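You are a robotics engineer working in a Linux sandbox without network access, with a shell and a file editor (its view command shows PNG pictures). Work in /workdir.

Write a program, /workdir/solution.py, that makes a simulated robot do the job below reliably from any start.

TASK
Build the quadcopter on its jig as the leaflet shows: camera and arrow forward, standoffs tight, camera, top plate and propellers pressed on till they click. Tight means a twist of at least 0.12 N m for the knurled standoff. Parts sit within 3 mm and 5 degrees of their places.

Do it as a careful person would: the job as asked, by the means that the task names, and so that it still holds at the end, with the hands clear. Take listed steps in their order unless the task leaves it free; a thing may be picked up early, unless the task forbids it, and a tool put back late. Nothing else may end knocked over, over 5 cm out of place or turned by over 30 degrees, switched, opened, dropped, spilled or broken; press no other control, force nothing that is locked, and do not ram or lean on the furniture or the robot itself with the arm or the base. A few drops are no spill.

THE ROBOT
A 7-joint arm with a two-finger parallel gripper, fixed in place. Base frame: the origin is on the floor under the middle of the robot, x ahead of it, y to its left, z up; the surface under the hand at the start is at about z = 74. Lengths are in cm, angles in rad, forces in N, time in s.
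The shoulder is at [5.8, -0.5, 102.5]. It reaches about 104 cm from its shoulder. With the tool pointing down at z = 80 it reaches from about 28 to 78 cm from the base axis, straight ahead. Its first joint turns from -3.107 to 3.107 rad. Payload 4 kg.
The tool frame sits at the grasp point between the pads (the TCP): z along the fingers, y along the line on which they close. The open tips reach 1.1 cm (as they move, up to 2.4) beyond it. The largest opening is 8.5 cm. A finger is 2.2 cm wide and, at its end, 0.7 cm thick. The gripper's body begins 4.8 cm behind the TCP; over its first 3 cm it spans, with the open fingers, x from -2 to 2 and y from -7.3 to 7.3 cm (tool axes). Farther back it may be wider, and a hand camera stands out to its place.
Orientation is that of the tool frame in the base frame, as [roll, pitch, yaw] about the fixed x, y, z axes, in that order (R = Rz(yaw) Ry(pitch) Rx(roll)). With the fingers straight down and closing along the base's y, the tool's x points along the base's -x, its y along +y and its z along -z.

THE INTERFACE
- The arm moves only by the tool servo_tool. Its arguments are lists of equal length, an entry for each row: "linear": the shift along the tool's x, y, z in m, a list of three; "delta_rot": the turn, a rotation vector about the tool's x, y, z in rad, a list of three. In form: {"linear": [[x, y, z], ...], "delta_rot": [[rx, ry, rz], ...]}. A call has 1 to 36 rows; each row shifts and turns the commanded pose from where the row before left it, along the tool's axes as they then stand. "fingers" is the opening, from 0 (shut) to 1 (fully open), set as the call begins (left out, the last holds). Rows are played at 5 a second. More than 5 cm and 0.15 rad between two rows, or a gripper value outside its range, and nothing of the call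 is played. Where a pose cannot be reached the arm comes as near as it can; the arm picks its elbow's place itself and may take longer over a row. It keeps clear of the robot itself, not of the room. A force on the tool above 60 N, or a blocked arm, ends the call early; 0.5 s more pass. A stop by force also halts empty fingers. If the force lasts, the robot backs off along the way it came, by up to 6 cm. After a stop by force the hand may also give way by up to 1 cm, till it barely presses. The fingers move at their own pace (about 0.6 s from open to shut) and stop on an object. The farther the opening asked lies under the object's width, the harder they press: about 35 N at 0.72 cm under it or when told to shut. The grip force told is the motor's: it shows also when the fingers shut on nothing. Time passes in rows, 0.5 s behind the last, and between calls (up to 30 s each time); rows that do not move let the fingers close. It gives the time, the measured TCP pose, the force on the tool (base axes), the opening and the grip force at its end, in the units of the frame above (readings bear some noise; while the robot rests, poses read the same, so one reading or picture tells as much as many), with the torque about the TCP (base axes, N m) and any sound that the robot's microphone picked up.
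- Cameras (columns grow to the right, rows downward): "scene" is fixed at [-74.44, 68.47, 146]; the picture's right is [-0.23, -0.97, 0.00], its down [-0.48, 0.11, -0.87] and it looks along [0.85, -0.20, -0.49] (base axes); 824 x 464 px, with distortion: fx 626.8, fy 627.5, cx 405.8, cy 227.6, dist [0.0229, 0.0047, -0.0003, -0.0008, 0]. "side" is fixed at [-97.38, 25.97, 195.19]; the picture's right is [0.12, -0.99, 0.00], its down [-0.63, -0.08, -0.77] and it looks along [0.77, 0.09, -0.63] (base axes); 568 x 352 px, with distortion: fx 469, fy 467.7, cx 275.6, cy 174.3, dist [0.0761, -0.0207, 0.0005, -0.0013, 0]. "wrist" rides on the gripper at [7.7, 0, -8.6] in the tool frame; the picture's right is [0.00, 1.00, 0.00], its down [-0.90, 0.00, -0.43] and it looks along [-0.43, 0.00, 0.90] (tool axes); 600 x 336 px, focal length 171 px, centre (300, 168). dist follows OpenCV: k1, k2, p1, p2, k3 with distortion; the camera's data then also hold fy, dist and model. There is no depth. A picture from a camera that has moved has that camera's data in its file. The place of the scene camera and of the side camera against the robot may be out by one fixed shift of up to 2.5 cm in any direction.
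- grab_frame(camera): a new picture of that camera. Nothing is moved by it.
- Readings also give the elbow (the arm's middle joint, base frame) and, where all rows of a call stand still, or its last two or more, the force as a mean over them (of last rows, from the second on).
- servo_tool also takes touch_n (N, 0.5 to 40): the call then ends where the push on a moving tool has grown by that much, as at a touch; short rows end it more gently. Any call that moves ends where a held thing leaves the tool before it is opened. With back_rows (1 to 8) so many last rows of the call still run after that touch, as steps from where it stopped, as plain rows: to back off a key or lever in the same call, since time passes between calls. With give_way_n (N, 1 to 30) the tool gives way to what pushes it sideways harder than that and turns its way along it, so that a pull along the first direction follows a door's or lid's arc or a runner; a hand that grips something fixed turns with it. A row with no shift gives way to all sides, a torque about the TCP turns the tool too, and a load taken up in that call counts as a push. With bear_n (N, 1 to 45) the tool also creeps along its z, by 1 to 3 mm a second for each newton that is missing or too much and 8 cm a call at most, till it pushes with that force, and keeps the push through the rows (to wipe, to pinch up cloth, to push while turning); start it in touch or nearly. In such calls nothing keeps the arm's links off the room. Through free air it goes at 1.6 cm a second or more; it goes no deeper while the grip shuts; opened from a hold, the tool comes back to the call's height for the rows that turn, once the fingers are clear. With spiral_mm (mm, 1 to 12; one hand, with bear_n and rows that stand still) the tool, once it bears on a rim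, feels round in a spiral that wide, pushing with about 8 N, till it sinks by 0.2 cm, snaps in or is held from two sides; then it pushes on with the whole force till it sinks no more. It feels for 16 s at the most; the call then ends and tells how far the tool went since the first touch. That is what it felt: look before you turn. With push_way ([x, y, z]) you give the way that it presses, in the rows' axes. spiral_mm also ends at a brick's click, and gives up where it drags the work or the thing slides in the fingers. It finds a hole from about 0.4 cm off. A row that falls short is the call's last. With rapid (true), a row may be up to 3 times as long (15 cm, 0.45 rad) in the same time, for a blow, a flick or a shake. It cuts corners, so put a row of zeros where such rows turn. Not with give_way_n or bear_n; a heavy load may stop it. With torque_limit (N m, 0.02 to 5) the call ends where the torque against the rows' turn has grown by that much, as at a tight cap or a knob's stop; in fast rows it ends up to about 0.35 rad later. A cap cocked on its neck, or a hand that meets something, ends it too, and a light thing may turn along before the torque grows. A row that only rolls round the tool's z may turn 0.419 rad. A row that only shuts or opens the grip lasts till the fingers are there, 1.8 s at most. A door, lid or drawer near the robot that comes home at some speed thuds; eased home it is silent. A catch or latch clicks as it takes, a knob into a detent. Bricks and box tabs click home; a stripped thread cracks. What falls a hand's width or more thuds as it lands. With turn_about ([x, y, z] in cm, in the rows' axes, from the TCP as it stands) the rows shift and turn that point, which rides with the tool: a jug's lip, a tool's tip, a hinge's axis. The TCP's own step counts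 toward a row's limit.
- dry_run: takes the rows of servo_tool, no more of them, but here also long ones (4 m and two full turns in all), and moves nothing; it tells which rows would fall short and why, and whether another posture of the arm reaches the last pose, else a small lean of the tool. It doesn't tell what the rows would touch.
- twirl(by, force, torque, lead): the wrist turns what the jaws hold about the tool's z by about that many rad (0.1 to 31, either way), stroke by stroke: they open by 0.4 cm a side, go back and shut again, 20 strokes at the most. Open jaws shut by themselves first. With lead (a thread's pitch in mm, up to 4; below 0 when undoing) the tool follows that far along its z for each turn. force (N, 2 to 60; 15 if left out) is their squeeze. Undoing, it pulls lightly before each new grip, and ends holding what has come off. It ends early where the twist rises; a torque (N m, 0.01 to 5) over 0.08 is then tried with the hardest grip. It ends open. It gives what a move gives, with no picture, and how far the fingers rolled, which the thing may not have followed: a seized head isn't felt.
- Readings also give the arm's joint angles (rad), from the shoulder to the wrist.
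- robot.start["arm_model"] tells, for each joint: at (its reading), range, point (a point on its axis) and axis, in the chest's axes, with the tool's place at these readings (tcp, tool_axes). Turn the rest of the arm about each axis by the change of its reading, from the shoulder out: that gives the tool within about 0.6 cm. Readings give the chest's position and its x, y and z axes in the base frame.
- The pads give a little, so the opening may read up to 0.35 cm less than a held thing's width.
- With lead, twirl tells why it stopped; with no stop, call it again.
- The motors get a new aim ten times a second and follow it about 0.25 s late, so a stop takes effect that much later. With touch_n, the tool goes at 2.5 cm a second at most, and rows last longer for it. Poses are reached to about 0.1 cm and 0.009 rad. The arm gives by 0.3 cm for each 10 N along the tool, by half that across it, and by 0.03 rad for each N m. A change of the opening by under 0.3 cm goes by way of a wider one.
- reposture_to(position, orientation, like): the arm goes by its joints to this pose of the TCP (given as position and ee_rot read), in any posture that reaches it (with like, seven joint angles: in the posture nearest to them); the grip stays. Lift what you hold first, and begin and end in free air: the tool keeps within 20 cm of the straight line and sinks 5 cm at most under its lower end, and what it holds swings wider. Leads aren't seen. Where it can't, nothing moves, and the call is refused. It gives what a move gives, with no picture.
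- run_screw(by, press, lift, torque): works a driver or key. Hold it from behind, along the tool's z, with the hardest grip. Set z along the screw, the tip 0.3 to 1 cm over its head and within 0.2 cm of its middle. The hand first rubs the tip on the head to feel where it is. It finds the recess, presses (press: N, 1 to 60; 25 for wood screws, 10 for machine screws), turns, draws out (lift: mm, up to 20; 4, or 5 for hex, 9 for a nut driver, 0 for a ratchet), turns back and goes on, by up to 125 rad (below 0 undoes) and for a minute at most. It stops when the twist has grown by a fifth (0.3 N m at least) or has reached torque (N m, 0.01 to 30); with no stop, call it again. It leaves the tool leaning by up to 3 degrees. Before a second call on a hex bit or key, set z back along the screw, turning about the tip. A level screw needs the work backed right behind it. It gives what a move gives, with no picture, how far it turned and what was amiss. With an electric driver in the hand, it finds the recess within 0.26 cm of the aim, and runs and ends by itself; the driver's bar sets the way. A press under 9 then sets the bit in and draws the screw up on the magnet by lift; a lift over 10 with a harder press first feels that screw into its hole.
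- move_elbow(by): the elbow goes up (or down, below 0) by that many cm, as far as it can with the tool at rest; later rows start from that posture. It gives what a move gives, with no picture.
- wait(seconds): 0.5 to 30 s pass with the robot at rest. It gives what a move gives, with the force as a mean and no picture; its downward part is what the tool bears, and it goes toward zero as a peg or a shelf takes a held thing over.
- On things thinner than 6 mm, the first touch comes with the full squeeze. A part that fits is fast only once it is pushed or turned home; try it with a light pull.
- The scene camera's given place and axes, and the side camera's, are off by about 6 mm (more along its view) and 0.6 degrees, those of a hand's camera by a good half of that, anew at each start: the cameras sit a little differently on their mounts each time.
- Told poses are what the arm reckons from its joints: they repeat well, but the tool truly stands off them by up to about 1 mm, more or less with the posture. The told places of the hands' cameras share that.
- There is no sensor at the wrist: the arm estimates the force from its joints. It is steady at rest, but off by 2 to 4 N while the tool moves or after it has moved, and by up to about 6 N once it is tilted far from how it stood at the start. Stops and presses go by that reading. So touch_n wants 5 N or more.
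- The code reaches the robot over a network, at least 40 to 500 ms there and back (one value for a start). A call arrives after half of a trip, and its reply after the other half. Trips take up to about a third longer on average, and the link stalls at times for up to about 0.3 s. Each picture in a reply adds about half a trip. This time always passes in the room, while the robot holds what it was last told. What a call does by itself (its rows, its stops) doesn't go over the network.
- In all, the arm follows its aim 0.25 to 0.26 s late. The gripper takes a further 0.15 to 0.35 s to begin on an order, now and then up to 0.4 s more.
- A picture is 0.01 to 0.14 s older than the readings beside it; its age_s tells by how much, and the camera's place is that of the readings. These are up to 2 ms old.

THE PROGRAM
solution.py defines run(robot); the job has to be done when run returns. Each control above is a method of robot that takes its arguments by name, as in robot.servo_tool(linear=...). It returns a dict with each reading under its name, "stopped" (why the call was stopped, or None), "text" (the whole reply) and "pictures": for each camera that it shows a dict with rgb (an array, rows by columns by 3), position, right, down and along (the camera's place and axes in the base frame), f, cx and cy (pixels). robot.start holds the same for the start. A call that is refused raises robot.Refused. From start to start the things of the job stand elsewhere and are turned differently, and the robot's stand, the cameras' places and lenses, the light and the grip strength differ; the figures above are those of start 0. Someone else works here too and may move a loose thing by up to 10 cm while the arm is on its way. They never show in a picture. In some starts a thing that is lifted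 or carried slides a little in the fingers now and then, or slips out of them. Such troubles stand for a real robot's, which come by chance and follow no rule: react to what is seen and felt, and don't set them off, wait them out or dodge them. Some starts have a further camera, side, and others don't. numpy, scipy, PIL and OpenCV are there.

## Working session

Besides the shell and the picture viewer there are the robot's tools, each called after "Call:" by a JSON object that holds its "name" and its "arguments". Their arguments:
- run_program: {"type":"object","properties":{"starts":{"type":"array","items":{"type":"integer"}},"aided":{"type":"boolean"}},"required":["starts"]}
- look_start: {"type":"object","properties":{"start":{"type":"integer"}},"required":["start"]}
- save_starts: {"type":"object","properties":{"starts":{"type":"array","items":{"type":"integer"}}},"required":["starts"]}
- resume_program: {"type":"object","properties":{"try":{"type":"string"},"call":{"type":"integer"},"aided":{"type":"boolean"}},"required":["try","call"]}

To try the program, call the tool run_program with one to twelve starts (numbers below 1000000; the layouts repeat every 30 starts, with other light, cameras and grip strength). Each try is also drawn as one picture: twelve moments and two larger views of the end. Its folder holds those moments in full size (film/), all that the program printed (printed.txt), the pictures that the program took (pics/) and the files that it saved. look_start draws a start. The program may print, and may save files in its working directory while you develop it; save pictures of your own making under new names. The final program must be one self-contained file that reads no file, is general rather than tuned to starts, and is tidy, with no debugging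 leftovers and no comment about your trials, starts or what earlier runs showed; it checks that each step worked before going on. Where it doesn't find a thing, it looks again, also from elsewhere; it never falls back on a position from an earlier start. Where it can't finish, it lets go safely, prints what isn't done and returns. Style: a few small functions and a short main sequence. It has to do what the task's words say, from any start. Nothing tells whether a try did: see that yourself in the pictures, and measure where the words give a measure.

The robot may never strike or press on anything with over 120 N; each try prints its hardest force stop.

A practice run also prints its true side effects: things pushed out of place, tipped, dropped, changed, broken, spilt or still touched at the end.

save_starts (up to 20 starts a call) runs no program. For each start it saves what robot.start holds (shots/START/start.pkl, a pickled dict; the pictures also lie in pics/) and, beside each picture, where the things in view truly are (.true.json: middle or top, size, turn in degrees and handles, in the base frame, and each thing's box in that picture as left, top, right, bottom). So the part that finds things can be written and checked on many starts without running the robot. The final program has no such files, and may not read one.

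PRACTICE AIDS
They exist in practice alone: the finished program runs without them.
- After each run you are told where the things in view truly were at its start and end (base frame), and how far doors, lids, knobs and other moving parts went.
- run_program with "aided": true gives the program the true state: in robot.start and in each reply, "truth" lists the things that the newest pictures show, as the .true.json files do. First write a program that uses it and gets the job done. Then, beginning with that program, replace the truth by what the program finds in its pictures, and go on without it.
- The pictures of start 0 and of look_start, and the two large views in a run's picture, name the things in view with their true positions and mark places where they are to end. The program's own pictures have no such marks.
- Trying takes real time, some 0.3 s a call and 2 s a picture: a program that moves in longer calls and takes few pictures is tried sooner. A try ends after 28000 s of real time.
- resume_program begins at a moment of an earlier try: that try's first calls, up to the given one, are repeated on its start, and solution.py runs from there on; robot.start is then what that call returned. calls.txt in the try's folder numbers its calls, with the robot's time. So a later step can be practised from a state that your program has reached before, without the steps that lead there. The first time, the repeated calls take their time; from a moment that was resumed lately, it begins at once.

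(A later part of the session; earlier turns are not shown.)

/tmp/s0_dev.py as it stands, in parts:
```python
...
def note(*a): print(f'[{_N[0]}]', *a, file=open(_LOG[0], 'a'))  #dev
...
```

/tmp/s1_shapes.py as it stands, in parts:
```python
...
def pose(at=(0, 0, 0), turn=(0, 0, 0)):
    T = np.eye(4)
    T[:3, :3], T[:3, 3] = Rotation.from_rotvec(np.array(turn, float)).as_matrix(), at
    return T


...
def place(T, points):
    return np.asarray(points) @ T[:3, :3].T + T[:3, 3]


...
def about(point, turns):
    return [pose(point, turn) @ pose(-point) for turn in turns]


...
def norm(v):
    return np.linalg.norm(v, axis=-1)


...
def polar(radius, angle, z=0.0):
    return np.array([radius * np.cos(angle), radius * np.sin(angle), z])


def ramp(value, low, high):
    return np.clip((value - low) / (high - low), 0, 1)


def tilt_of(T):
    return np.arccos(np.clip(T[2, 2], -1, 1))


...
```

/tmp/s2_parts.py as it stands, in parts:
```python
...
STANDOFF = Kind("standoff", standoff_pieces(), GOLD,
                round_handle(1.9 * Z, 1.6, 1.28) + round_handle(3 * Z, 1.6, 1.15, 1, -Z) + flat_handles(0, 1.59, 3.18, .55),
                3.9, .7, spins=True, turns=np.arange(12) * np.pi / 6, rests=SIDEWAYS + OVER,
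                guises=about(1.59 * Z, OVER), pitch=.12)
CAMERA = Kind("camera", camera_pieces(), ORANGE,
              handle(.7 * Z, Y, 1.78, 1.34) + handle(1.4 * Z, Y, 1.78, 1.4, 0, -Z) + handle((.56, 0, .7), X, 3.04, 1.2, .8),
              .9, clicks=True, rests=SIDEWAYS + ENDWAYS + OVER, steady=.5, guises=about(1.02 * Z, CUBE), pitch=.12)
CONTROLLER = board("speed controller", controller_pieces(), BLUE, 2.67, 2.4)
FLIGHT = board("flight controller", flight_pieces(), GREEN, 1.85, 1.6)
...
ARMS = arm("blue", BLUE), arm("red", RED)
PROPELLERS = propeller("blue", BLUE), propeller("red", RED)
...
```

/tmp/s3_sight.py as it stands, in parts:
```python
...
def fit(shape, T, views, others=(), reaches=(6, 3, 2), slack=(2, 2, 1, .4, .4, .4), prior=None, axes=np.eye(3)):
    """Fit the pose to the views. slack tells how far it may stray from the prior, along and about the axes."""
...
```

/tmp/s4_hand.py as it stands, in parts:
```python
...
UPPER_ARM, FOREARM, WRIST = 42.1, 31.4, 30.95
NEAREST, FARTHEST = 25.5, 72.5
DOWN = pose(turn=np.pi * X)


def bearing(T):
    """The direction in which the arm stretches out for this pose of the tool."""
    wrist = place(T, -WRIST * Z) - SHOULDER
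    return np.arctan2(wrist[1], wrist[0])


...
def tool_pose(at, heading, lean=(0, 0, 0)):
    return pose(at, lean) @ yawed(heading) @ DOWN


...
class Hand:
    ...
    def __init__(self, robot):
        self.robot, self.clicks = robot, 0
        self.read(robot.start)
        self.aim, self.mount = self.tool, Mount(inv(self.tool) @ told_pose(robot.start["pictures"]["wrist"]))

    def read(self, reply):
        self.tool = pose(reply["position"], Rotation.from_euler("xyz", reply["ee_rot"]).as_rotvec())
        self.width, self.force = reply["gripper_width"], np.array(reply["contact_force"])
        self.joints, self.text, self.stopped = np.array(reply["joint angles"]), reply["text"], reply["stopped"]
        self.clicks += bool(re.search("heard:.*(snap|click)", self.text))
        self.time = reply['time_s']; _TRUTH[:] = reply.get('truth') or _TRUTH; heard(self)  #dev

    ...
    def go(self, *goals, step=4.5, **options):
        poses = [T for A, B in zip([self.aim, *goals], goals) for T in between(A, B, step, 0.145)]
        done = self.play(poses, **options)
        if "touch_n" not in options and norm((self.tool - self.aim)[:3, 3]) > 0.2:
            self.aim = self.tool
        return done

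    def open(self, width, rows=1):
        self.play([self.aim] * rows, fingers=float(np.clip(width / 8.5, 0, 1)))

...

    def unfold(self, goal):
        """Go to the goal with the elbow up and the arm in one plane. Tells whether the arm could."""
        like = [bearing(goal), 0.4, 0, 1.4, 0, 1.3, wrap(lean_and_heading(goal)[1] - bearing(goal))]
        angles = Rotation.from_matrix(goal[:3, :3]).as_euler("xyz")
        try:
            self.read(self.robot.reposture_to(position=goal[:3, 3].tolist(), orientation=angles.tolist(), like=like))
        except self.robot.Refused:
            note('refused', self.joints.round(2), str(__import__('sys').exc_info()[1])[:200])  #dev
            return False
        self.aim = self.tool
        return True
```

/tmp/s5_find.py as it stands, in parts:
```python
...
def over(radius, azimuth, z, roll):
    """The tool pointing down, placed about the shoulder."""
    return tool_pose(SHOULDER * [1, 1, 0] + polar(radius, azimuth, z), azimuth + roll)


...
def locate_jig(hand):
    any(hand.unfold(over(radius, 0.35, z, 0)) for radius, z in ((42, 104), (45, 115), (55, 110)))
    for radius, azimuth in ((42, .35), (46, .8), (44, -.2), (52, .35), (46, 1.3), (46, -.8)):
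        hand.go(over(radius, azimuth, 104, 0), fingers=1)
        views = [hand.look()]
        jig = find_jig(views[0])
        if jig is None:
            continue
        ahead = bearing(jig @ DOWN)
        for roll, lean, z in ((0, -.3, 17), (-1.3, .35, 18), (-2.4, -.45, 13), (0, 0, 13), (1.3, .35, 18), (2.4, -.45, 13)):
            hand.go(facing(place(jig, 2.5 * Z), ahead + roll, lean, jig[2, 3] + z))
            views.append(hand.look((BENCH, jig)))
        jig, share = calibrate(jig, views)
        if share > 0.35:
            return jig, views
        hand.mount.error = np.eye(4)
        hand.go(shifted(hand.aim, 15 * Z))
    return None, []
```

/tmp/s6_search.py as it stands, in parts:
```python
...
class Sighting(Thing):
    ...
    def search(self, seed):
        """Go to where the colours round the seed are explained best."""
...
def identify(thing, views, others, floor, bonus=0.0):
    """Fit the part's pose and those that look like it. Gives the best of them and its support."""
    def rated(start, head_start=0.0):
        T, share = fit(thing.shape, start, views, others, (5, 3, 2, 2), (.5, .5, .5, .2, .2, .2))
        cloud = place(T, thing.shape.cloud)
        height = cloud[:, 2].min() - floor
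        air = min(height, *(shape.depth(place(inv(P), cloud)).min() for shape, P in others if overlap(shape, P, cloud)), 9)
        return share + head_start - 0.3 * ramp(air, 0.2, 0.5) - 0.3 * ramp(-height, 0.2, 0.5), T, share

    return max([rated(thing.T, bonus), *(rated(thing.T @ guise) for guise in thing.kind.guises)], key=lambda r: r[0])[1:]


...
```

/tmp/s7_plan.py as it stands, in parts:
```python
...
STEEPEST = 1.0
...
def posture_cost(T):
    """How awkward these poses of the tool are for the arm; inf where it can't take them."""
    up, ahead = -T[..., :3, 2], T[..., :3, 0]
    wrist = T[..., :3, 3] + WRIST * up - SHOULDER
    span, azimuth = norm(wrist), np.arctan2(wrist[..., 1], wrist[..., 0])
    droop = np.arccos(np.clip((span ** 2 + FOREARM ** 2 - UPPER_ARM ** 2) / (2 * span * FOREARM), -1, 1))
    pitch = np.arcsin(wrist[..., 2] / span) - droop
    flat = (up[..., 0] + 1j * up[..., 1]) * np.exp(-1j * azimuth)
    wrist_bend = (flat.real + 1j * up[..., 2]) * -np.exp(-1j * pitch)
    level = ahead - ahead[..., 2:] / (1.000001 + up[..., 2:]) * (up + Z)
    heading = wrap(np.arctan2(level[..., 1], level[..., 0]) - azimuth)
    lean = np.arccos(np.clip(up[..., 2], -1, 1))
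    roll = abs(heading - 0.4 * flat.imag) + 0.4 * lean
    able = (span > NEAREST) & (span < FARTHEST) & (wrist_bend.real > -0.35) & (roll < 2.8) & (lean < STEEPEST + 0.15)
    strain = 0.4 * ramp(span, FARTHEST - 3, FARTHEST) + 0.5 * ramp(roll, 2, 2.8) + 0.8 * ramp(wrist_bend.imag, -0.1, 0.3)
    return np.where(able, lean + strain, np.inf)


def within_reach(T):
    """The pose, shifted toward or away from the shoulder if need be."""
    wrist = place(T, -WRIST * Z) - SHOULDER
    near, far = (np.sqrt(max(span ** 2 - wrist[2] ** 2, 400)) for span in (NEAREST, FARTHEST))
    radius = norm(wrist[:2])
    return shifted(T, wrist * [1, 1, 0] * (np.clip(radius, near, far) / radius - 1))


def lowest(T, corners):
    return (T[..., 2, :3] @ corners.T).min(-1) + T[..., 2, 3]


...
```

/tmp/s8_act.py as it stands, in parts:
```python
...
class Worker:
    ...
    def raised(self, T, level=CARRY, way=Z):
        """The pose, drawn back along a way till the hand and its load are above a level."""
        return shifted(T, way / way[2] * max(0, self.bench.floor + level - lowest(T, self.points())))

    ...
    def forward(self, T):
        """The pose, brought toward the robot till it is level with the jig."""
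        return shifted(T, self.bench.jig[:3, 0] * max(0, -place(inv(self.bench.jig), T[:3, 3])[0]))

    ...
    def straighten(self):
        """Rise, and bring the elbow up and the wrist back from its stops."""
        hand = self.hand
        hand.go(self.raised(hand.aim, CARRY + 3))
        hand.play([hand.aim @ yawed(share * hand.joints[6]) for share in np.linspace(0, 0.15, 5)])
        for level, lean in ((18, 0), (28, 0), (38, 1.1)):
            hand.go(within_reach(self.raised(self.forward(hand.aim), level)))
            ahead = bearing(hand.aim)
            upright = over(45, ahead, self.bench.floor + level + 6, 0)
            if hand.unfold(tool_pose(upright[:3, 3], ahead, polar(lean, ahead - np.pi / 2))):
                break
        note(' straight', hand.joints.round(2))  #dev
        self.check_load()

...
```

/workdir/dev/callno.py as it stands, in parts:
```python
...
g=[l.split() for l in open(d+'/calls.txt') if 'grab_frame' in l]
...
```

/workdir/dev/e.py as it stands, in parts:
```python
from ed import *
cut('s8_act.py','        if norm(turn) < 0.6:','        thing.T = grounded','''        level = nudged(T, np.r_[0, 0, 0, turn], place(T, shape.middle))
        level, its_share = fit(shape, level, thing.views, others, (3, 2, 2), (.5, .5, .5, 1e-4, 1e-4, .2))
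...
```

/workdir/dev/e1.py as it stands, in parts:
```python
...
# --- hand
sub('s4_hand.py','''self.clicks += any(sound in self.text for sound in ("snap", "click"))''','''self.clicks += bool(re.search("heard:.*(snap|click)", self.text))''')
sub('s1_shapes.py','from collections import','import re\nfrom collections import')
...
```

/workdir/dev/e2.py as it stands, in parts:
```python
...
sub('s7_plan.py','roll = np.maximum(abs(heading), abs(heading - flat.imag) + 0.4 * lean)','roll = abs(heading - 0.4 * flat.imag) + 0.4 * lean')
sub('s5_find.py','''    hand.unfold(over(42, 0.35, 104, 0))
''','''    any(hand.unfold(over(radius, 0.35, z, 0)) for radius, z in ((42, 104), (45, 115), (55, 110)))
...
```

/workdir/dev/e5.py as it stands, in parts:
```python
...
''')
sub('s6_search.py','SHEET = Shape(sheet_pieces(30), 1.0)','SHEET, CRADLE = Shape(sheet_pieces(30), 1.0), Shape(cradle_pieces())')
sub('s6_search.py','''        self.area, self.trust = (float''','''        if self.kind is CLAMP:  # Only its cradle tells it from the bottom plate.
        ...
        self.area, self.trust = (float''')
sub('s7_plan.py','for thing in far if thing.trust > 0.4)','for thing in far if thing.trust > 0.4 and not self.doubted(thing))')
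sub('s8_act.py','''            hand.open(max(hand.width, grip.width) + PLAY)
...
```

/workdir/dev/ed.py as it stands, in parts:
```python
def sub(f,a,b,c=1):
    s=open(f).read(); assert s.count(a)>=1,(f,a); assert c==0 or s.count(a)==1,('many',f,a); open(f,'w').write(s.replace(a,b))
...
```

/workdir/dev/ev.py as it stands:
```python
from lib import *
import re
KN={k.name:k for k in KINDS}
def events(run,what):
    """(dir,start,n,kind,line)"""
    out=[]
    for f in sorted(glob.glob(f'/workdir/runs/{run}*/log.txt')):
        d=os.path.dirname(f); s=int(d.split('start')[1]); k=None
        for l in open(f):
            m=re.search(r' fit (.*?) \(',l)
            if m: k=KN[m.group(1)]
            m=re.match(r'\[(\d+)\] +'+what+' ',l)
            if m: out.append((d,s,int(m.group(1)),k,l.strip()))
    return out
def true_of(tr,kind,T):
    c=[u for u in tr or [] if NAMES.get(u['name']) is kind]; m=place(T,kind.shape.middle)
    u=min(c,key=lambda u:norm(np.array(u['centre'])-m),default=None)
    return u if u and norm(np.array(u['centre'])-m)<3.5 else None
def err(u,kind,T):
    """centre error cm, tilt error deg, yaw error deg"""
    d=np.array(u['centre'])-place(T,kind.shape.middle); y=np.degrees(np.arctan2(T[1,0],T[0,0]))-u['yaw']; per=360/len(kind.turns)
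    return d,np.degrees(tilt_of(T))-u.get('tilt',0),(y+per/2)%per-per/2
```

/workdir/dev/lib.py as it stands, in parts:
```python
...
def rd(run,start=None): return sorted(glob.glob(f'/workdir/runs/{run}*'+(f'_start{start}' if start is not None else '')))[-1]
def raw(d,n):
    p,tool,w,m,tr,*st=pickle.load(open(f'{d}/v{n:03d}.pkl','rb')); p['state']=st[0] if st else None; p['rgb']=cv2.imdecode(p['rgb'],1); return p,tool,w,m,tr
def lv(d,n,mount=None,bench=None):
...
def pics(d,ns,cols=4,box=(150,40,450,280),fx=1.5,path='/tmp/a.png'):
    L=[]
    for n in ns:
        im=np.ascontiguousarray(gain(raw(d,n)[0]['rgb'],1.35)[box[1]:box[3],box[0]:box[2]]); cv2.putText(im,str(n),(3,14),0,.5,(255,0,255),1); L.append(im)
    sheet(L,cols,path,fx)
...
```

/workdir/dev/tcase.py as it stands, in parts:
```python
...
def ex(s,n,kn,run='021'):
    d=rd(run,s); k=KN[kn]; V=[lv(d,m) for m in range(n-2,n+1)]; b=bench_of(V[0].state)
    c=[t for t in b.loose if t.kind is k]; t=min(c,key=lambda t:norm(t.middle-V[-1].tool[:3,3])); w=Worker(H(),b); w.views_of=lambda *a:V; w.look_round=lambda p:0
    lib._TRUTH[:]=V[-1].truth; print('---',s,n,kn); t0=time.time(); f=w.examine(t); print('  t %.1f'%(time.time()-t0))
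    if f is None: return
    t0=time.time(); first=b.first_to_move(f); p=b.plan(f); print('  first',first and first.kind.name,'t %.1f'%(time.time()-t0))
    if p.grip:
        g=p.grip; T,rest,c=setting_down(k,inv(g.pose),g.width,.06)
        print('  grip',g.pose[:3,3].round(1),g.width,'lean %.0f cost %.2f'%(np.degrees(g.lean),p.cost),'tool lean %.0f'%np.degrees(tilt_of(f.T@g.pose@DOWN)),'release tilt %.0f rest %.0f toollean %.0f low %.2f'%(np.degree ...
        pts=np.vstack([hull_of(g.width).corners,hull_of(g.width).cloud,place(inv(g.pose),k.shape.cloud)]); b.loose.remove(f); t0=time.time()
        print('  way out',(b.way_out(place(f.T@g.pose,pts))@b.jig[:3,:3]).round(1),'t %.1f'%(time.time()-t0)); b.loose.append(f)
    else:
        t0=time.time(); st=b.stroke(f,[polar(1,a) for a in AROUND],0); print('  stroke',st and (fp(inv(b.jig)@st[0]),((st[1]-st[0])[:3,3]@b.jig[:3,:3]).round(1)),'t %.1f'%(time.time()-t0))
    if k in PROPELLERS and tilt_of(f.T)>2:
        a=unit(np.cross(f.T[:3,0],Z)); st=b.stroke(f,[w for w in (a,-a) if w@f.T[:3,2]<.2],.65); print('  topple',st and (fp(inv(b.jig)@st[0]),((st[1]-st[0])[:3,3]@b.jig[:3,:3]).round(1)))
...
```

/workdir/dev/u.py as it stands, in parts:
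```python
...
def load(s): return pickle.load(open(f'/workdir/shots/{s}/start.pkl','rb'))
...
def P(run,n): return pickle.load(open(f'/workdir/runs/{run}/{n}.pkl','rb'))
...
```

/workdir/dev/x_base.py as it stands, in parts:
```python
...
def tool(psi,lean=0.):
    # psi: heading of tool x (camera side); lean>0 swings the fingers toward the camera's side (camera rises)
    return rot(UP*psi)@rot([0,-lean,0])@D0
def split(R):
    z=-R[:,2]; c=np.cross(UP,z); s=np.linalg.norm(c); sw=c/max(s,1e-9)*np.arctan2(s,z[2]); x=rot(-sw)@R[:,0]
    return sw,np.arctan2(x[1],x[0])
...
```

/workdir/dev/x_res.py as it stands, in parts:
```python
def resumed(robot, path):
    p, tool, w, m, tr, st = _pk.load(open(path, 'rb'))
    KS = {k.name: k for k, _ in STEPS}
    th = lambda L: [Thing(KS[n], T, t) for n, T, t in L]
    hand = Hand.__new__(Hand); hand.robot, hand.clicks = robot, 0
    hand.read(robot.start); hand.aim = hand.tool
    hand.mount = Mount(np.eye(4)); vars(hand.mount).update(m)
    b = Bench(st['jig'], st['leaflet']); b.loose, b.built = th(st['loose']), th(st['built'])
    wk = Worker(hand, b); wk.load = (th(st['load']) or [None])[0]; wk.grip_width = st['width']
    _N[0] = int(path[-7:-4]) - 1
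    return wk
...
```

View /tmp/a.png

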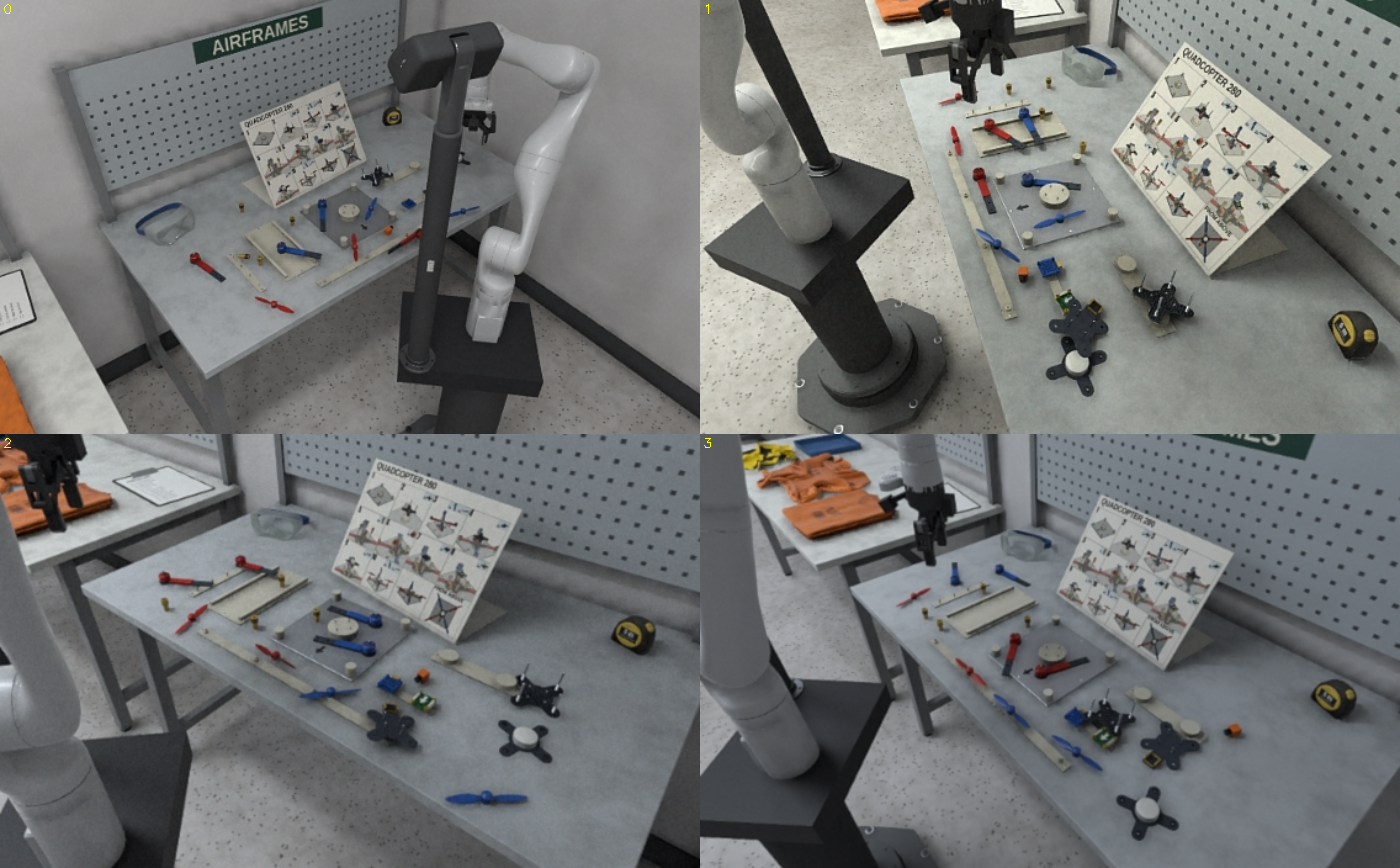

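```bash
cd /workdir/dev && cat > t.py <<'E'
from lib import *
import re
A=[]
for s in range(30):
    T={}
    for f in glob.glob(f'/workdir/shots/{s}/pics/*.true.json'):
        j=json.load(open(f)); j=j if isinstance(j,list) else j.get('things',j)
        for u in j:
            c=u.get('centre') or u.get('middle'); T[(u['name'],round(c[0]),round(c[1]))]=(np.arctan2(c[1],c[0]-6),np.hypot(c[1],c[0]-6))
    top=sorted(T.items(),key=lambda kv:-kv[1][0])[:2]; print(s,[(k[0][:8],round(a,2),round(r)) for k,(a,r) in top], 'min %.2f'%min(a for a,r in T.values()))
m=pickle.load(open('/workdir/shots/9/start.pkl','rb')); M=m['arm_model']
def fk(q):
    T=pose(m['chest position']); P=[]
    for a,at,p,ax in zip(q,M['at'],M['point'],M['axis']):
        P.append(place(T,np.array(p))); T=T@about(np.array(p),[(a-at)*np.array(ax)])[0]
    return np.array(P)
for f in sorted(glob.glob('/workdir/runs/017*/log.txt')):
    for l in open(f):
        x=re.search(r'(joints|straight|refused) \[(.*?)\]',l)
        if x:
            q=[float(a) for a in x.group(2).split()]; P=fk(q); pts=np.vstack([np.linspace(P[1],P[3],20),np.linspace(P[3],P[5],20)])
            d=norm(pts[:,:2]-[-5.5,16]).min()
            if d<9: print(f[-16:-8],l.strip()[:70],'d %.1f'%d,'wrist az %.2f'%np.arctan2(P[5][1],P[5][0]-6))
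E
OMP_NUM_THREADS=1 python3 t.py
```

```text
0 [('red prop', np.float64(1.56), 56), ('red moto', np.float64(1.42), 79)] min 0.06
1 [('red prop', np.float64(1.52), 56), ('knurled ', np.float64(1.34), 66)] min -0.08
2 [('knurled ', np.float64(1.56), 62), ('red moto', np.float64(1.52), 73)] min 0.18
3 [('red prop', np.float64(1.47), 57), ('blue mot', np.float64(1.37), 73)] min -0.09
4 [('knurled ', np.float64(0.67), 52), ('red moto', np.float64(0.63), 40)] min -1.03
5 [('knurled ', np.float64(1.48), 61), ('knurled ', np.float64(1.46), 47)] min 0.00
6 [('knurled ', np.float64(1.5), 54), ('knurled ', np.float64(1.35), 79)] min -0.13
7 [('knurled ', np.float64(1.65), 62), ('red prop', np.float64(1.52), 60)] min 0.09
8 [('knurled ', np.float64(0.94), 64), ('knurled ', np.float64(0.92), 48)] min -0.78
9 [('red prop', np.float64(1.56), 59), ('knurled ', np.float64(1.44), 73)] min -0.11
10 [('knurled ', np.float64(1.59), 46), ('red moto', np.float64(1.5), 63)] min -0.11
11 [('red moto', np.float64(1.55), 72), ('knurled ', np.float64(1.43), 53)] min -0.05
12 [('knurled ', np.float64(1.65), 50), ('red prop', np.float64(1.39), 41)] min -0.05
13 [('knurled ', np.float64(0.91), 41), ('red moto', np.float64(0.81), 56)] min -0.91
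14 [('knurled ', np.float64(1.01), 53), ('knurled ', np.float64(0.93), 63)] min -0.78
15 [('red prop', np.float64(1.49), 51), ('red moto', np.float64(1.42), 75)] min 0.09
16 [('red moto', np.float64(1.43), 73), ('red prop', np.float64(1.36), 63)] min 0.10
17 [('knurled ', np.float64(1.49), 69), ('knurled ', np.float64(1.46), 55)] min 0.01
18 [('knurled ', np.float64(1.55), 57), ('knurled ', np.float64(1.41), 75)] min 0.02
19 [('knurled ', np.float64(0.91), 40), ('knurled ', np.float64(0.76), 72)] min -0.68
20 [('red moto', np.float64(1.49), 63), ('knurled ', np.float64(1.34), 73)] min 0.01
21 [('red prop', np.float64(1.45), 49), ('knurled ', np.float64(1.33), 76)] min 0.03
22 [('knurled ', np.float64(1.74), 67), ('red prop', np.float64(1.73), 59)] min 0.02
23 [('knurled ', np.float64(1.41), 51), ('knurled ', np.float64(1.24), 87)] min 0.02
24 [('knurled ', np.float64(0.97), 57), ('knurled ', np.float64(0.86), 51)] min -0.73
25 [('knurled ', np.float64(1.69), 51), ('red prop', np.float64(1.58), 75)] min -0.07
26 [('knurled ', np.float64(1.53), 73), ('knurled ', np.float64(1.45), 58)] min 0.02
27 [('knurled ', np.float64(1.69), 66), ('knurled ', np.float64(1.67), 60)] min 0.02
28 [('red moto', np.float64(1.56), 52), ('knurled ', np.float64(1.35), 82)] min -0.03
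29 [('knurled ', np.float64(1.68), 52), ('blue mot', np.float64(1.44), 64)] min -0.08
_start10 [308]  joints [ 2.21  0.98  0.02  1.73  1.4   1.06 -2.63] d 0.6 wrist az 2.20
7_start2 [199]  joints [ 2.52  1.25  0.95  1.52  0.35  0.56 -1.83] d 5.7 wrist az 2.02
7_start2 [200]  joints [ 1.91  0.78  0.87  1.52 -0.63  1.15 -0.9 ] d 6.2 wrist az 1.42
7_start2 [201]  joints [ 2.04  0.88  0.85  1.34 -0.67  1.22 -1.13] d 3.7 wrist az 1.61
7_start2 [202]  joints [ 1.78  1.    0.83  1.05 -0.69  1.34 -1.05] d 8.6 wrist az 1.45
```

```bash
cd /workdir/dev && cat ed.py && python3 - <<'E'
from ed import *
s=open('s4_hand.py').read()
i=s.index('    def unfold(self, goal):')
s=s[:i]+'''    def kinematics(self, joints):
        """The pose of the tool at these joint angles."""
        model, T = self.model, self.chest
        for angle, at, point, axis in zip(joints, model["at"], model["point"], model["axis"]):
            T = T @ about(np.array(point), [(angle - at) * np.array(axis)])[0]
        return T @ pose(model["tcp"], Rotation.from_matrix(np.transpose(model["tool_axes"])).as_rotvec())

    def unfold(self, azimuth):
        """Bring the elbow up and the arm into one plane. Where the whole way is refused, a part of it is gone first."""
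        home, share = np.array([np.clip(azimuth, -1.2, 1.2), 0.25, 0, 1.55, 0, 1.34, 0]), 1
        for _ in range(24):
            like = self.joints + share * (home - self.joints)
            goal = self.kinematics(like)
            angles = Rotation.from_matrix(goal[:3, :3]).as_euler("xyz")
            try:
                self.read(self.robot.reposture_to(position=goal[:3, 3].tolist(), orientation=angles.tolist(), like=like.tolist()))
                self.aim, share = self.tool, 1
                note(' unfold', like.round(2), self.joints.round(2), self.stopped) if abs(self.joints - home).max() > 0.3 else 0  #dev
            except self.robot.Refused:
                note('refused', share, self.joints.round(2))  #dev
                share /= 2
            if abs(self.joints - home).max() < 0.6 or share < 0.05:
                break
'''
s=s.replace('''        self.robot, self.clicks = robot, 0
''','''        self.robot, self.clicks = robot, 0
        self.model, self.chest = robot.start["arm_model"], pose(robot.start["chest position"])
''')
s=s.replace('''NEAREST, FARTHEST = 25.5, 72.5
''','''NEAREST, FARTHEST = 25.5, 72.5
LEFTMOST = 1.8  # The robot's mast stands beyond this bearing.
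''')
open('s4_hand.py','w').write(s)
sub('s5_find.py','''    any(hand.unfold(over(radius, 0.35, z, 0)) for radius, z in ((42, 104), (45, 115), (55, 110)))
''','''    hand.unfold(0.35)
''')
sub('s8_act.py','''        for level, lean in ((18, 0), (28, 0), (38, 1.1)):
            hand.go(within_reach(self.raised(self.forward(hand.aim), level)))
            ahead = bearing(hand.aim)
            upright = over(45, ahead, self.bench.floor + level + 6, 0)
            if hand.unfold(tool_pose(upright[:3, 3], ahead, polar(lean, ahead - np.pi / 2))):
                break
''','''        hand.go(within_reach(self.raised(self.forward(hand.aim), 18)))
        hand.unfold(bearing(hand.aim))
''')
sub('s7_plan.py','''    able = (span > NEAREST) & (span < FARTHEST) & (wrist_bend.real > -0.35) & (roll < 2.8) & (lean < STEEPEST + 0.15)
    strain = 0.4 * ramp(span, FARTHEST - 3, FARTHEST) + 0.5 * ramp(roll, 2, 2.8) + 0.8 * ramp(wrist_bend.imag, -0.1, 0.3)
''','''    able = ((span > NEAREST) & (span < FARTHEST) & (azimuth < LEFTMOST) & (wrist_bend.real > -0.35) & (roll < 2.8)
            & (lean < STEEPEST + 0.15))
    strain = (0.4 * ramp(span, FARTHEST - 3, FARTHEST) + 0.5 * ramp(roll, 2, 2.8) + 0.8 * ramp(wrist_bend.imag, -0.1, 0.3)
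              + 0.4 * ramp(azimuth, LEFTMOST - 0.4, LEFTMOST))
''')
sub('x_res.py','''    hand.read(robot.start); hand.aim = hand.tool
''','''    hand.read(robot.start); hand.aim = hand.tool
    s0 = _pk.load(open('/workdir/shots/0/start.pkl', 'rb')); hand.model, hand.chest = s0['arm_model'], pose(s0['chest position'])
''')
E
cat > x_unf.py <<'E'
def run(robot):
    w = resumed(robot, '/workdir/runs/022_start9/v067.pkl'); h = w.hand; w.load = None
    print(h.joints.round(2))
    w.straighten(); print(h.joints.round(2), h.tool[:3, 3].round())
    for like in ([.3,.5,.1,1.6,1.5,-1.2,-3.0], [0,.6,1.57,2.1,1.6,-1.9,-3.0], [.8,.5,-.2,1.6,-2.9,-1.2,2]):
        like = np.array(like)
        for k in range(6):
            q = h.joints + (like - h.joints) / (6 - k); g = h.kinematics(q)
            try: h.read(robot.reposture_to(position=g[:3, 3].tolist(), orientation=Rotation.from_matrix(g[:3, :3]).as_euler('xyz').tolist(), like=q.tolist())); h.aim = h.tool
            except robot.Refused: print('refused', k)
        print('bent', h.joints.round(2), h.tool[:3, 3].round(), 't', h.time)
        w.straighten(); print('straight', h.joints.round(2), h.tool[:3, 3].round(), 't', h.time)
E
./mk.sh "x_res.py x_unf.py"; python3 callno.py 022 9 67; awk '$1>=225 && $1<=300' ../runs/022_start9/calls.txt | tr '\n' ';'
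```

```text
def sub(f,a,b,c=1):
    s=open(f).read(); assert s.count(a)>=1,(f,a); assert c==0 or s.count(a)==1,('many',f,a); open(f,'w').write(s.replace(a,b))
def cut(f,a,b,new):
    """replace from the start of a up to (not including) b"""
    s=open(f).read(); i=s.index(a); j=s.index(b,i+1) if b else len(s); open(f,'w').write(s[:i]+new+s[j:])
2053 ../solution.py
022_start9 picture 67 is call ['219', '376.0']
225 385.6 s servo_tool;226 386.4 s servo_tool;227 388.1 s servo_tool;228 389.2 s servo_tool;229 391.5 s servo_tool;230 392.9 s servo_tool;231 396.7 s servo_tool;232 397.6 s servo_tool;233 399.2 s servo_tool;234 400.1 s servo_tool;235 401.1 s servo_tool;236 402.7 s servo_tool;237 403.9 s servo_tool;238 404.8 s servo_tool;239 406.4 s servo_tool;240 407.3 s servo_tool;241 408.3 s servo_tool;242 409.3 s servo_tool;243 410.3 s servo_tool;244 412.0 s servo_tool;245 412.9 s servo_tool;246 413.9 s servo_tool;247 414.9 s servo_tool;248 416.1 s servo_tool;249 416.9 s servo_tool;250 418.6 s servo_tool;251 419.4 s servo_tool;252 420.4 s servo_tool;253 421.4 s servo_tool;254 422.6 s servo_tool;255 423.5 s servo_tool;256 425.1 s servo_tool;257 426.0 s servo_tool;258 427.0 s servo_tool;259 428.0 s servo_tool;260 429.0 s servo_tool;261 430.7 s servo_tool;262 431.6 s servo_tool;263 432.6 s servo_tool;264 433.6 s servo_tool;265 434.8 s servo_tool;266 435.8 s servo_tool;267 437.4 s servo_tool;268 438.3 s servo_tool;269 439.3 s servo_tool;270 440.3 s servo_tool;271 441.5 s servo_tool;272 442.3 s servo_tool;273 444.0 s servo_tool;274 444.8 s servo_tool;275 445.9 s servo_tool;276 446.9 s servo_tool;277 447.9 s servo_tool;278 449.5 s servo_tool;279 450.4 s servo_tool;280 451.4 s servo_tool;281 452.4 s servo_tool;282 453.6 s servo_tool;283 454.5 s servo_tool;284 456.1 s servo_tool;285 457.0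 s servo_tool;286 458.0 s servo_tool;287 459.0 s servo_tool;288 460.2 s servo_tool;289 461.1 s servo_tool;290 462.7 s servo_tool;291 463.6 s servo_tool;292 464.6 s servo_tool;293 465.6 s servo_tool;294 466.6 s servo_tool;295 468.2 s servo_tool;296 469.1 s servo_tool;297 470.1 s servo_tool;298 471.1 s servo_tool;299 472.3 s servo_tool;300 473.1 s servo_tool;
```

```bash
cd /workdir/dev && cat > t.py <<'E'
from tcase import *
lib.VERBOSE=1
ex(11,123,'speed controller','022')
ex(11,270,'speed controller','022')
ex(11,64,'blue arm','022')
ex(11,77,'blue arm','022')
pics(rd('022',11),[121,122,123,62,63,64],3,(100,20,500,300),1.2)
E
OMP_NUM_THREADS=1 python3 t.py
```

```text
--- 11 123 speed controller
  t 2.2
--- 11 270 speed controller
  t 1.9
--- 11 64 blue arm
  t 1.6
  first blue arm t 0.2
  grip [9.5 1.8 0.4] 0.73 lean 90 cost 1.72 tool lean 15 release tilt 29 rest 0 toollean 61 low -0.10
  way out [0. 0. 0.] t 0.0
--- 11 77 blue arm
  t 1.5
  first blue arm t 0.0
  grip [9.5 1.8 0.4] 0.73 lean 90 cost 1.82 tool lean 18 release tilt 29 rest 0 toollean 61 low -0.10
  way out [0. 0. 0.] t 0.0
lue arm (13.3 30.9 3.49 y-118 t108) area 5.8 of 30.1 trust 0.32 sup 0.12
[0]   ? blue arm (0.7 29.4 1.67 y-49 t113) area 4.8 of 30.1 trust 0.28 sup 0.14
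[0]   ? bottom plate (8.4 20.9 2.05 y95 t0) area 19.5 of 83.7 trust 0.89 sup 0.63
[0]  not found speed controller (8.5 18.5 1.48 y180 t15) inf T(5 6 -3 t0)
[0]   ? flight controller (8.5 26.0 1.30 y0 t0) area 6.8 of 13.8 trust 0.65 sup 0.78
[0]   ? blue arm (11.1 28.4 9.65 y-118 t131) area 7.3 of 30.1 trust 0.38 sup 0.14
[0]   ? blue arm (0.9 27.7 4.22 y-41 t146) area 6.2 of 30.1 trust 0.27 sup 0.16
[0]   ? blue arm (13.5 30.6 3.82 y-121 t112) area 6.1 of 30.1 trust 0.33 sup 0.14
[0]   ? blue arm (2.8 30.5 2.53 y-55 t114) area 4.5 of 30.1 trust 0.27 sup 0.10
[0]   ? bottom plate (8.3 20.8 1.25 y-83 t13) area 18.7 of 83.7 trust 0.89 sup 0.29
[0]   ? bottom plate (8.3 20.9 2.07 y95 t0) area 18.7 of 83.7 trust 0.88 sup 0.65
[0]  not found speed controller (8.5 18.5 1.46 y-180 t18) inf T(5 7 -3 t0)
[0]   ? blue arm (13.8 -50.8 0.87 y74 t96) area 9.4 of 30.1 trust 0.50 sup 0.62
[0]   ? blue arm (13.8 -50.8 0.88 y74 t96) area 9.4 of 30.1 trust 0.51 sup 0.62
[0]  fit blue arm (13.6 -50.7 0.83 y73 t104) sup 0.56 T(-1 -0 -3 t96)
[0]   ? blue arm (16.3 -53.5 0.88 y91 t96) area 8.6 of 30.1 trust 0.49 sup 0.65
[0]  fit blue arm (16.1 -53.4 0.78 y90 t105) sup 0.57 T(-2 -0 -5 t96)
```

View /tmp/a.png

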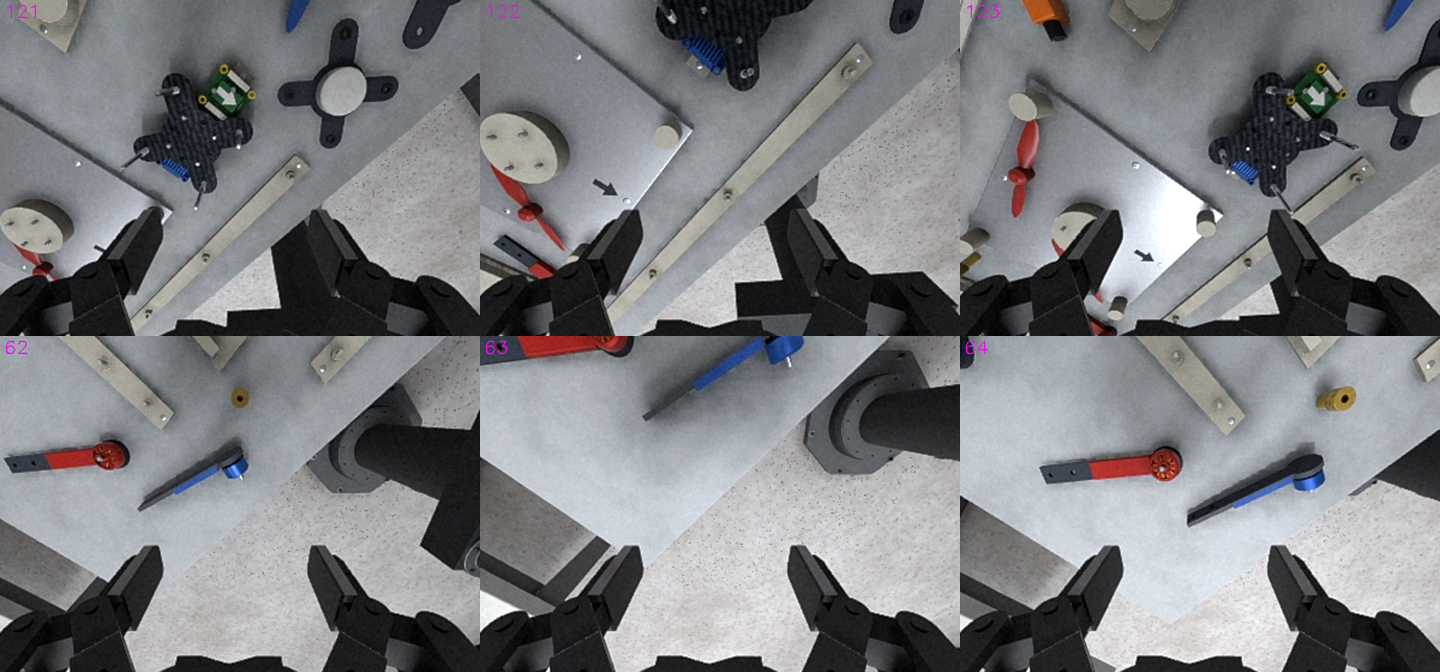

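```bash
cd /workdir/dev && python3 - <<'E'
from ed import *
sub('s6_search.py','''    def rated(start, head_start=0.0):
        T, share = fit(thing.shape, start, views, others, (5, 3, 2, 2), (.5, .5, .5, .2, .2, .2))''','''    def rated(start, head_start=0.0, reaches=(5, 3, 2, 2)):
        T, share = fit(thing.shape, start, views, others, reaches, (.5, .5, .5, .2, .2, .2))''')
sub('s6_search.py','''    return max([rated(thing.T, bonus), *(rated(thing.T @ guise) for guise in thing.kind.guises)], key=lambda r: r[0])[1:]
''','''    fits = [rated(thing.T, bonus), rated(thing.T, bonus, (2, 2)), *(rated(thing.T @ guise) for guise in thing.kind.guises)]
    return max(fits, key=lambda r: r[0])[1:]
''')
E
cat > t.py <<'E'
from tcase import *
ex(11,64,'blue arm','022')
ex(11,77,'blue arm','022')
E
OMP_NUM_THREADS=1 python3 t.py; for s in 2 8 12 15; do echo == $s; grep -B5 -A3 '!!' ../runs/022_start$s/log.txt | grep -v joints | cut -c1-170; done
```

```text
--- 11 64 blue arm
  t 2.1
  first blue arm t 0.3
  grip [9.5 1.8 0.4] 0.73 lean 90 cost 1.47 tool lean 7 release tilt 29 rest 0 toollean 61 low -0.10
  way out [0. 0. 0.] t 0.0
--- 11 77 blue arm
  t 1.4
  first blue arm t 0.0
  grip [9.5 1.8 0.4] 0.73 lean 90 cost 1.50 tool lean 7 release tilt 29 rest 0 toollean 61 low -0.10
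  way out [0. 0. 0.] t 0.0
== 2
[67]  straight [-0.67  0.39 -0.05  1.58  0.02  1.16 -0.02]
[70]  fit blue arm (16.0 37.8 0.78 y106 t144) sup 0.81 T(-0 1 -1 t144)
[70]  plan aside at 9.5 1.8 0.4 w 0.7 lean 90 cost 2.72
[71]  hover col 0.06 sup 0.34 n 102
[71] !! the part has moved 
[71]  straight [-0.65  0.39 -0.06  1.58  0.02  1.17 -0.02]
[74] look round [21. 48.  1.] [('red pr', 0.61), ('blue p', 0.58), ('blue a', 0.43), ('top pl', 0.68)]
[77]  fit blue arm (-5.4 -10.1 0.57 y97 t0) sup 0.88 T(-1 2 0 t0)
== 8
[61]  held [0.1 -0.1 0.0 -0.1 -1.1 0.1] sup 0.63 w 0.84 T(2 -0 -1 t150)
[61]  aside (14.3 59.1 2.86 y-77 t149) [-0.4 -1.2 0.8 0.3 0.2 -0.2] [-2. -1.  1.]
[64]  fit red arm (13.9 59.3 1.63 y-82 t90) sup 0.51 T(-0 -1 -4 t96)
[64]  plan aside at 9.5 -1.8 0.4 w 0.7 lean 90 cost 2.70
[65]  hover col 0.63 sup 0.10 n 126
[65] !! the part has moved 
[68] look round [16. 50.  1.] [('red pr', 0.72), ('red ar', 0.49), ('clamp ', 0.48)]
[71]  fit red arm (1.7 -43.6 -0.01 y-152 t2) sup 0.76 T(-1 0 -1 t0)
[71]  plan aside at 13.8 -0.2 3.4 w 2.8 lean 20 cost 8.27
--
[80]  plan aside at 1.1 1.1 1.8 w 5.0 lean 60 cost 4.95
[81]  hover col 0.59 sup 0.61 n 246
[81]  fit flight controller (8.1 26.0 1.24 y-2 t0) sup 0.71 T(-0 -1 -0 t0)
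[81]  shut 4.96 of 5.00 [-1. -2. -0.]
[82]  held [-0.2 0.3 0.3 0.0 -0.6 0.6] sup 0.60 w 4.96 T(-0 -2 1 t1)
[82] !! the part slipped out stopped in row 17: the held thing left the tool
[85] look round [ 1. 29.  1.] [('speed ', 0.53), ('flight', 0.29), ('blue p', 0.36), ('clamp ', 0.64), ('bottom', 0.47)]
[88]  fit flight controller (6.9 29.1 1.44 y-33 t180) sup 0.51 T(-0 0 -0 t159)
[91]  fit flight controller (6.8 29.2 1.35 y146 t161) sup 0.52 T(-1 -0 0 t159)
--
[109]  held [-0.2 -0.1 0.2 -0.4 -0.3 -0.6] sup 0.66 w 1.80 T(-1 -2 -0 t122)
[109]  aside (16.7 32.3 5.74 y-113 t121) [-1.2 -1.3 -1.6 -0.2 -0.0 -0.0] [-3.  1. -1.]
[112]  fit blue propeller (21.7 35.4 0.92 y73 t90) sup 0.51 T(-1 0 0 t90)
[112]  plan aside at 0.0 -2.5 0.9 w 1.8 lean 90 cost 5.09
[113]  hover col -0.95 sup 0.00 n 214
[113] !! the part has moved 
[116] look round [21. 36.  1.] [('speed ', 0.45), ('blue p', 0.43), ('red ar', 0.42), ('blue p', 0.18), ('clamp ', 0.17)]
[119]  fit blue propeller (22.2 41.4 0.92 y73 t90) sup 0.64 T(-1 -1 0 t90)
[119]  plan aside at 0.0 -2.5 0.9 w 1.8 lean 90 cost 5.09
== 12
[49]  held [-0.1 0.1 0.1 -0.0 -0.4 0.0] sup 0.95 w 2.81 T(-1 -0 0 t71)
[49]  aside (10.3 -43.6 1.54 y-88 t71) [-0.9 0.3 -0.5 0.3 -0.2 -0.2] [1. 1. 1.]
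[52]  fit red arm (10.7 -43.7 1.59 y-88 t90) sup 0.53 T(1 0 -4 t96)
[52]  plan aside at 9.5 -1.8 0.4 w 0.7 lean 90 cost 2.99
[53]  hover col 0.50 sup 0.15 n 155
[53] !! the part has moved 
[56] look round [ 11. -53.   1.] [('red ar', 0.36), ('stando', 0.56)]
[59]  fit red arm (10.5 -43.7 1.00 y-88 t114) sup 0.53 T(-2 -2 1 t96)
[59]  plan aside at 9.5 -1.8 0.4 w 0.7 lean 90 cost 3.46
[60]  hover col 0.74 sup 0.38 n 150
[60]  fit red arm (10.8 -43.7 1.59 y-88 t90) sup 0.53 T(1 0 -4 t96)
[60]  shut 0.84 of 0.73 [ 0. -0.  1.]
[60] !! the part slipped out 
[60]  straight [ 1.65  0.39 -0.05  1.58  0.02  1.16 -0.02]
[63] look round [ 13. -52.   1.] [('red ar', 0.37), ('stando', 0.5)]
[66]  fit red arm (10.2 -41.8 0.92 y-73 t98) sup 0.69 T(0 1 0 t96)
--
[111]  fit blue propeller (-1.5 42.0 0.91 y58 t90) sup 0.61 T(1 1 -0 t90)
[111]  plan aside at -0.0 1.8 2.7 w 1.8 lean 60 cost 3.18
[112]  hover col 0.52 sup 0.56 n 186
[112]  fit blue propeller (-1.4 42.0 0.91 y58 t90) sup 0.61 T(1 1 -0 t90)
[112]  shut 0.00 of 1.80 [0. 1. 0.]
[112] !! the grip has the wrong width 
[115] look round [ 1. 40.  1.] [('blue p', 0.61), ('speed ', 0.51), ('blue p', 0.61), ('clamp ', 0.37), ('bottom', 0.62), ('top pl', 0.64)]
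[118]  fit blue propeller (-3.3 43.0 0.03 y67 t0) sup 0.89 T(1 0 -0 t2)
== 15
[97]  fit red propeller (-2.3 -5.5 0.56 y168 t0) sup 0.92 
[97]  plan aside at -1.7 0.5 2.2 w 1.8 lean 60 cost 4.90
[98]  hover col 0.88 sup 0.90 n 189
[98]  fit red propeller (-2.3 -5.5 0.57 y168 t0) sup 0.92 
[98] !! the fingers met something stopped in row 3: TOUCH
[98]  straight [ 1.61  0.4  -0.05  1.58  0.02  1.17 -0.02]
[101] look round [-0. -7.  1.] [('red pr', 0.68), ('blue a', 0.4), ('stando', 0.69), ('stando', 0.6)]
[104]  fit red propeller (19.0 -33.6 0.02 y-82 t0) sup 0.96 T(0 0 -2 t0)
```

```bash
cd /workdir/dev && sed -n 1,128p s2_parts.py | grep -n "def arm_pieces" -A10; cat > t.py <<'E'
from tcase import *
from scipy.spatial import ConvexHull
for k in (ARMS[0],PROPELLERS[0],STANDOFF,CAMERA,FLIGHT,CONTROLLER):
    h=ConvexHull(k.shape.corners); eq=h.equations.round(3); U={}
    for e,sx in zip(eq,h.simplices):
        p=k.shape.corners[sx]; U[tuple(e[:3])]=U.get(tuple(e[:3]),0)+norm(np.cross(p[1]-p[0],p[2]-p[0]))/2
    print(k.name,[(tuple(-np.array(n)),round(np.degrees(np.arccos(-n[2]))),round(a,1)) for n,a in sorted(U.items(),key=lambda kv:-kv[1])[:9]].__repr__().replace('np.float64',''))
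for s in (2,6,7,8,9,11,12,13,15,17):
    d=rd('022',s)
    for f in sorted(glob.glob(d+'/v*.pkl'))[22:90]:
        st=pickle.load(open(f,'rb'))[5]
    for l in open(d+'/log.txt'):
        m=re.match(r'\[(\d+)\] +fit (\w+ arm) \(.* t(9[4-9]|14\d)\) sup (0\.[7-9]\d)',l)
        if m:
            n=int(m.group(1))+1
            try: st=pickle.load(open(f'{d}/v{n:03d}.pkl','rb'))[5]
            except: continue
            for nm,T,t in st['loose']:
                if nm==m.group(2) and tilt_of(T)>1.5: print(s,n,m.group(3),m.group(4),T[2,:3].round(3),'low %.2f'%(lowest(T,ARMS[0].shape.corners)-st['jig'][2,3]))
E
OMP_NUM_THREADS=1 python3 t.py
```

```text
79:def arm_pieces(paint):
80-    motor = [disc(1.6, (0, .4), DARK), disc(1.25, (.4, .9), DARK), disc(1.41, (.9, 2.05), paint),
81-             disc(1.41, (2.05, 2.4), paint, top=1.05), disc(1, (2.4, 2.43), MIXED, sides=12),
82-             disc(.25, (2.4, 3.2), MIXED, sides=6)]
83-    return [box((1.37, 13), (-.9, .9), (0, .5), DARK), box((6.5, 12.5), (-.91, .91), (.02, .73), paint),
84-            *moved(pose(14 * X), *motor)]
85-
86-
87-def camera_pieces():
88-    body = [box((-.96, .96), (-.89, .89), (0, 2.04), ORANGE)]
89-    return body + moved(pose(1.28 * Z, np.pi / 2 * Y), disc(.61, (.96, 2.08), DARK))
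blue arm [(((0.0), (0.0), (1.0)), 0, (35.6)), (((0.213), (-0.0), (-0.977)), 168, (11.4)), (((0.054), (0.992), (-0.114)), 97, (10.5)), (((0.054), (-0.992), (-0.114)), 97, (10.5)), (((0.116), (-0.691), (-0.713)), 135, (9.9)), (((0.116), (0.691), (-0.713)), 135, (9.9)), (((0.055), (0.998), (-0.0)), 90, (5.7)), (((0.055), (-0.998), (0.0)), 90, (5.7)), (((0.203), (-0.117), (-0.972)), 166, (1.4))]
blue propeller [(((-0.041), (-0.999), (0.0)), 90, (1.8)), (((0.041), (-0.999), (-0.0)), 90, (1.8)), (((0.041), (0.999), (-0.0)), 90, (1.8)), (((-0.041), (0.999), (0.0)), 90, (1.8)), (((0.154), (0.745), (-0.649)), 130, (1.7)), (((-0.154), (-0.745), (-0.649)), 130, (1.7)), (((0.128), (-0.751), (-0.648)), 130, (1.3)), (((-0.128), (0.751), (-0.648)), 130, (1.3)), (((-0.195), (-0.533), (-0.823)), 145, (1.1))]
standoff [(((-0.985), (0.13), (0.114)), 83, (0.3)), (((-0.38), (0.918), (0.114)), 83, (0.3)), (((0.38), (0.918), (0.114)), 83, (0.3)), (((0.788), (-0.605), (0.114)), 83, (0.3)), (((-0.38), (-0.918), (0.114)), 83, (0.3)), (((0.985), (0.13), (0.114)), 83, (0.3)), (((0.605), (-0.788), (0.114)), 83, (0.3)), (((0.985), (-0.13), (0.114)), 83, (0.3)), (((0.605), (0.788), (0.114)), 83, (0.3))]
camera [(((0.0), (-1.0), (0.0)), 90, (3.9)), (((0.0), (1.0), (0.0)), 90, (3.9)), (((1.0), (0.0), (0.0)), 90, (3.6)), (((-0.0), (-0.0), (1.0)), 0, (3.4)), (((0.0), (-0.0), (-1.0)), 180, (3.4)), (((-0.243), (0.97), (0.0)), 90, (1.2)), (((-0.243), (-0.97), (0.0)), 90, (1.2)), (((-0.513), (-0.0), (0.858)), 31, (1.2)), (((-1.0), (-0.0), (0.0)), 90, (1.2))]
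flight controller [(((-0.0), (-0.0), (1.0)), 0, (13.9)), (((1.0), (-0.0), (0.0)), 90, (2.3)), (((0.0), (1.0), (-0.0)), 90, (2.3)), (((-1.0), (0.0), (-0.0)), 90, (2.3)), (((-0.0), (-1.0), (-0.0)), 90, (2.3)), (((0.0), (-0.0), (-1.0)), 180, (1.8)), (((0.058), (0.0), (-0.998)), 176, (1.5)), (((-0.058), (0.0), (-0.998)), 176, (1.3)), (((0.0), (0.027), (-1.0)), 180, (1.2))]
speed controller [(((0.0), (-0.0), (1.0)), 0, (13.9)), (((-0.012), (-0.0), (-1.0)), 180, (8.7)), (((-0.024), (-0.0), (-1.0)), 180, (2.8)), (((-1.0), (0.0), (0.0)), 90, (2.3)), (((0.0), (1.0), (-0.0)), 90, (2.3)), (((-0.0), (-1.0), (-0.0)), 90, (2.3)), (((-0.0), (-0.037), (-0.999)), 177, (1.1)), (((0.0), (0.037), (-0.999)), 177, (1.1)), (((0.025), (-0.0), (1.0)), 0, (0.9))]
2 53 95 0.77 [ 0.05  0.99 -0.09] low 0.00
2 59 96 0.85 [ 0.06  0.99 -0.1 ] low 0.00
2 65 95 0.80 [ 0.06  0.99 -0.09] low 0.00
2 71 144 0.81 [ 0.14  0.57 -0.81] low 0.00
6 53 96 0.85 [ 0.06  0.99 -0.11] low 0.00
6 59 144 0.90 [ 0.14  0.56 -0.81] low 0.00
6 62 145 0.90 [ 0.14  0.56 -0.81] low 0.00
11 72 96 0.70 [ 0.05  0.99 -0.1 ] low 0.00
12 73 96 0.76 [ 0.05 -0.99 -0.11] low 0.00
13 56 96 0.81 [ 0.06  0.99 -0.11] low 0.00
13 62 145 0.81 [ 0.14  0.55 -0.82] low 0.00
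13 65 145 0.79 [ 0.14  0.56 -0.82] low 0.00
15 53 97 0.83 [ 0.06  0.99 -0.12] low 0.00
15 59 97 0.75 [ 0.05  0.99 -0.12] low 0.00
15 65 96 0.87 [ 0.05  0.99 -0.11] low 0.00
15 71 96 0.71 [ 0.05  0.99 -0.11] low 0.00
17 65 144 0.85 [ 0.14 -0.57 -0.81] low 0.00
17 68 144 0.88 [ 0.15 -0.57 -0.81] low 0.00
```

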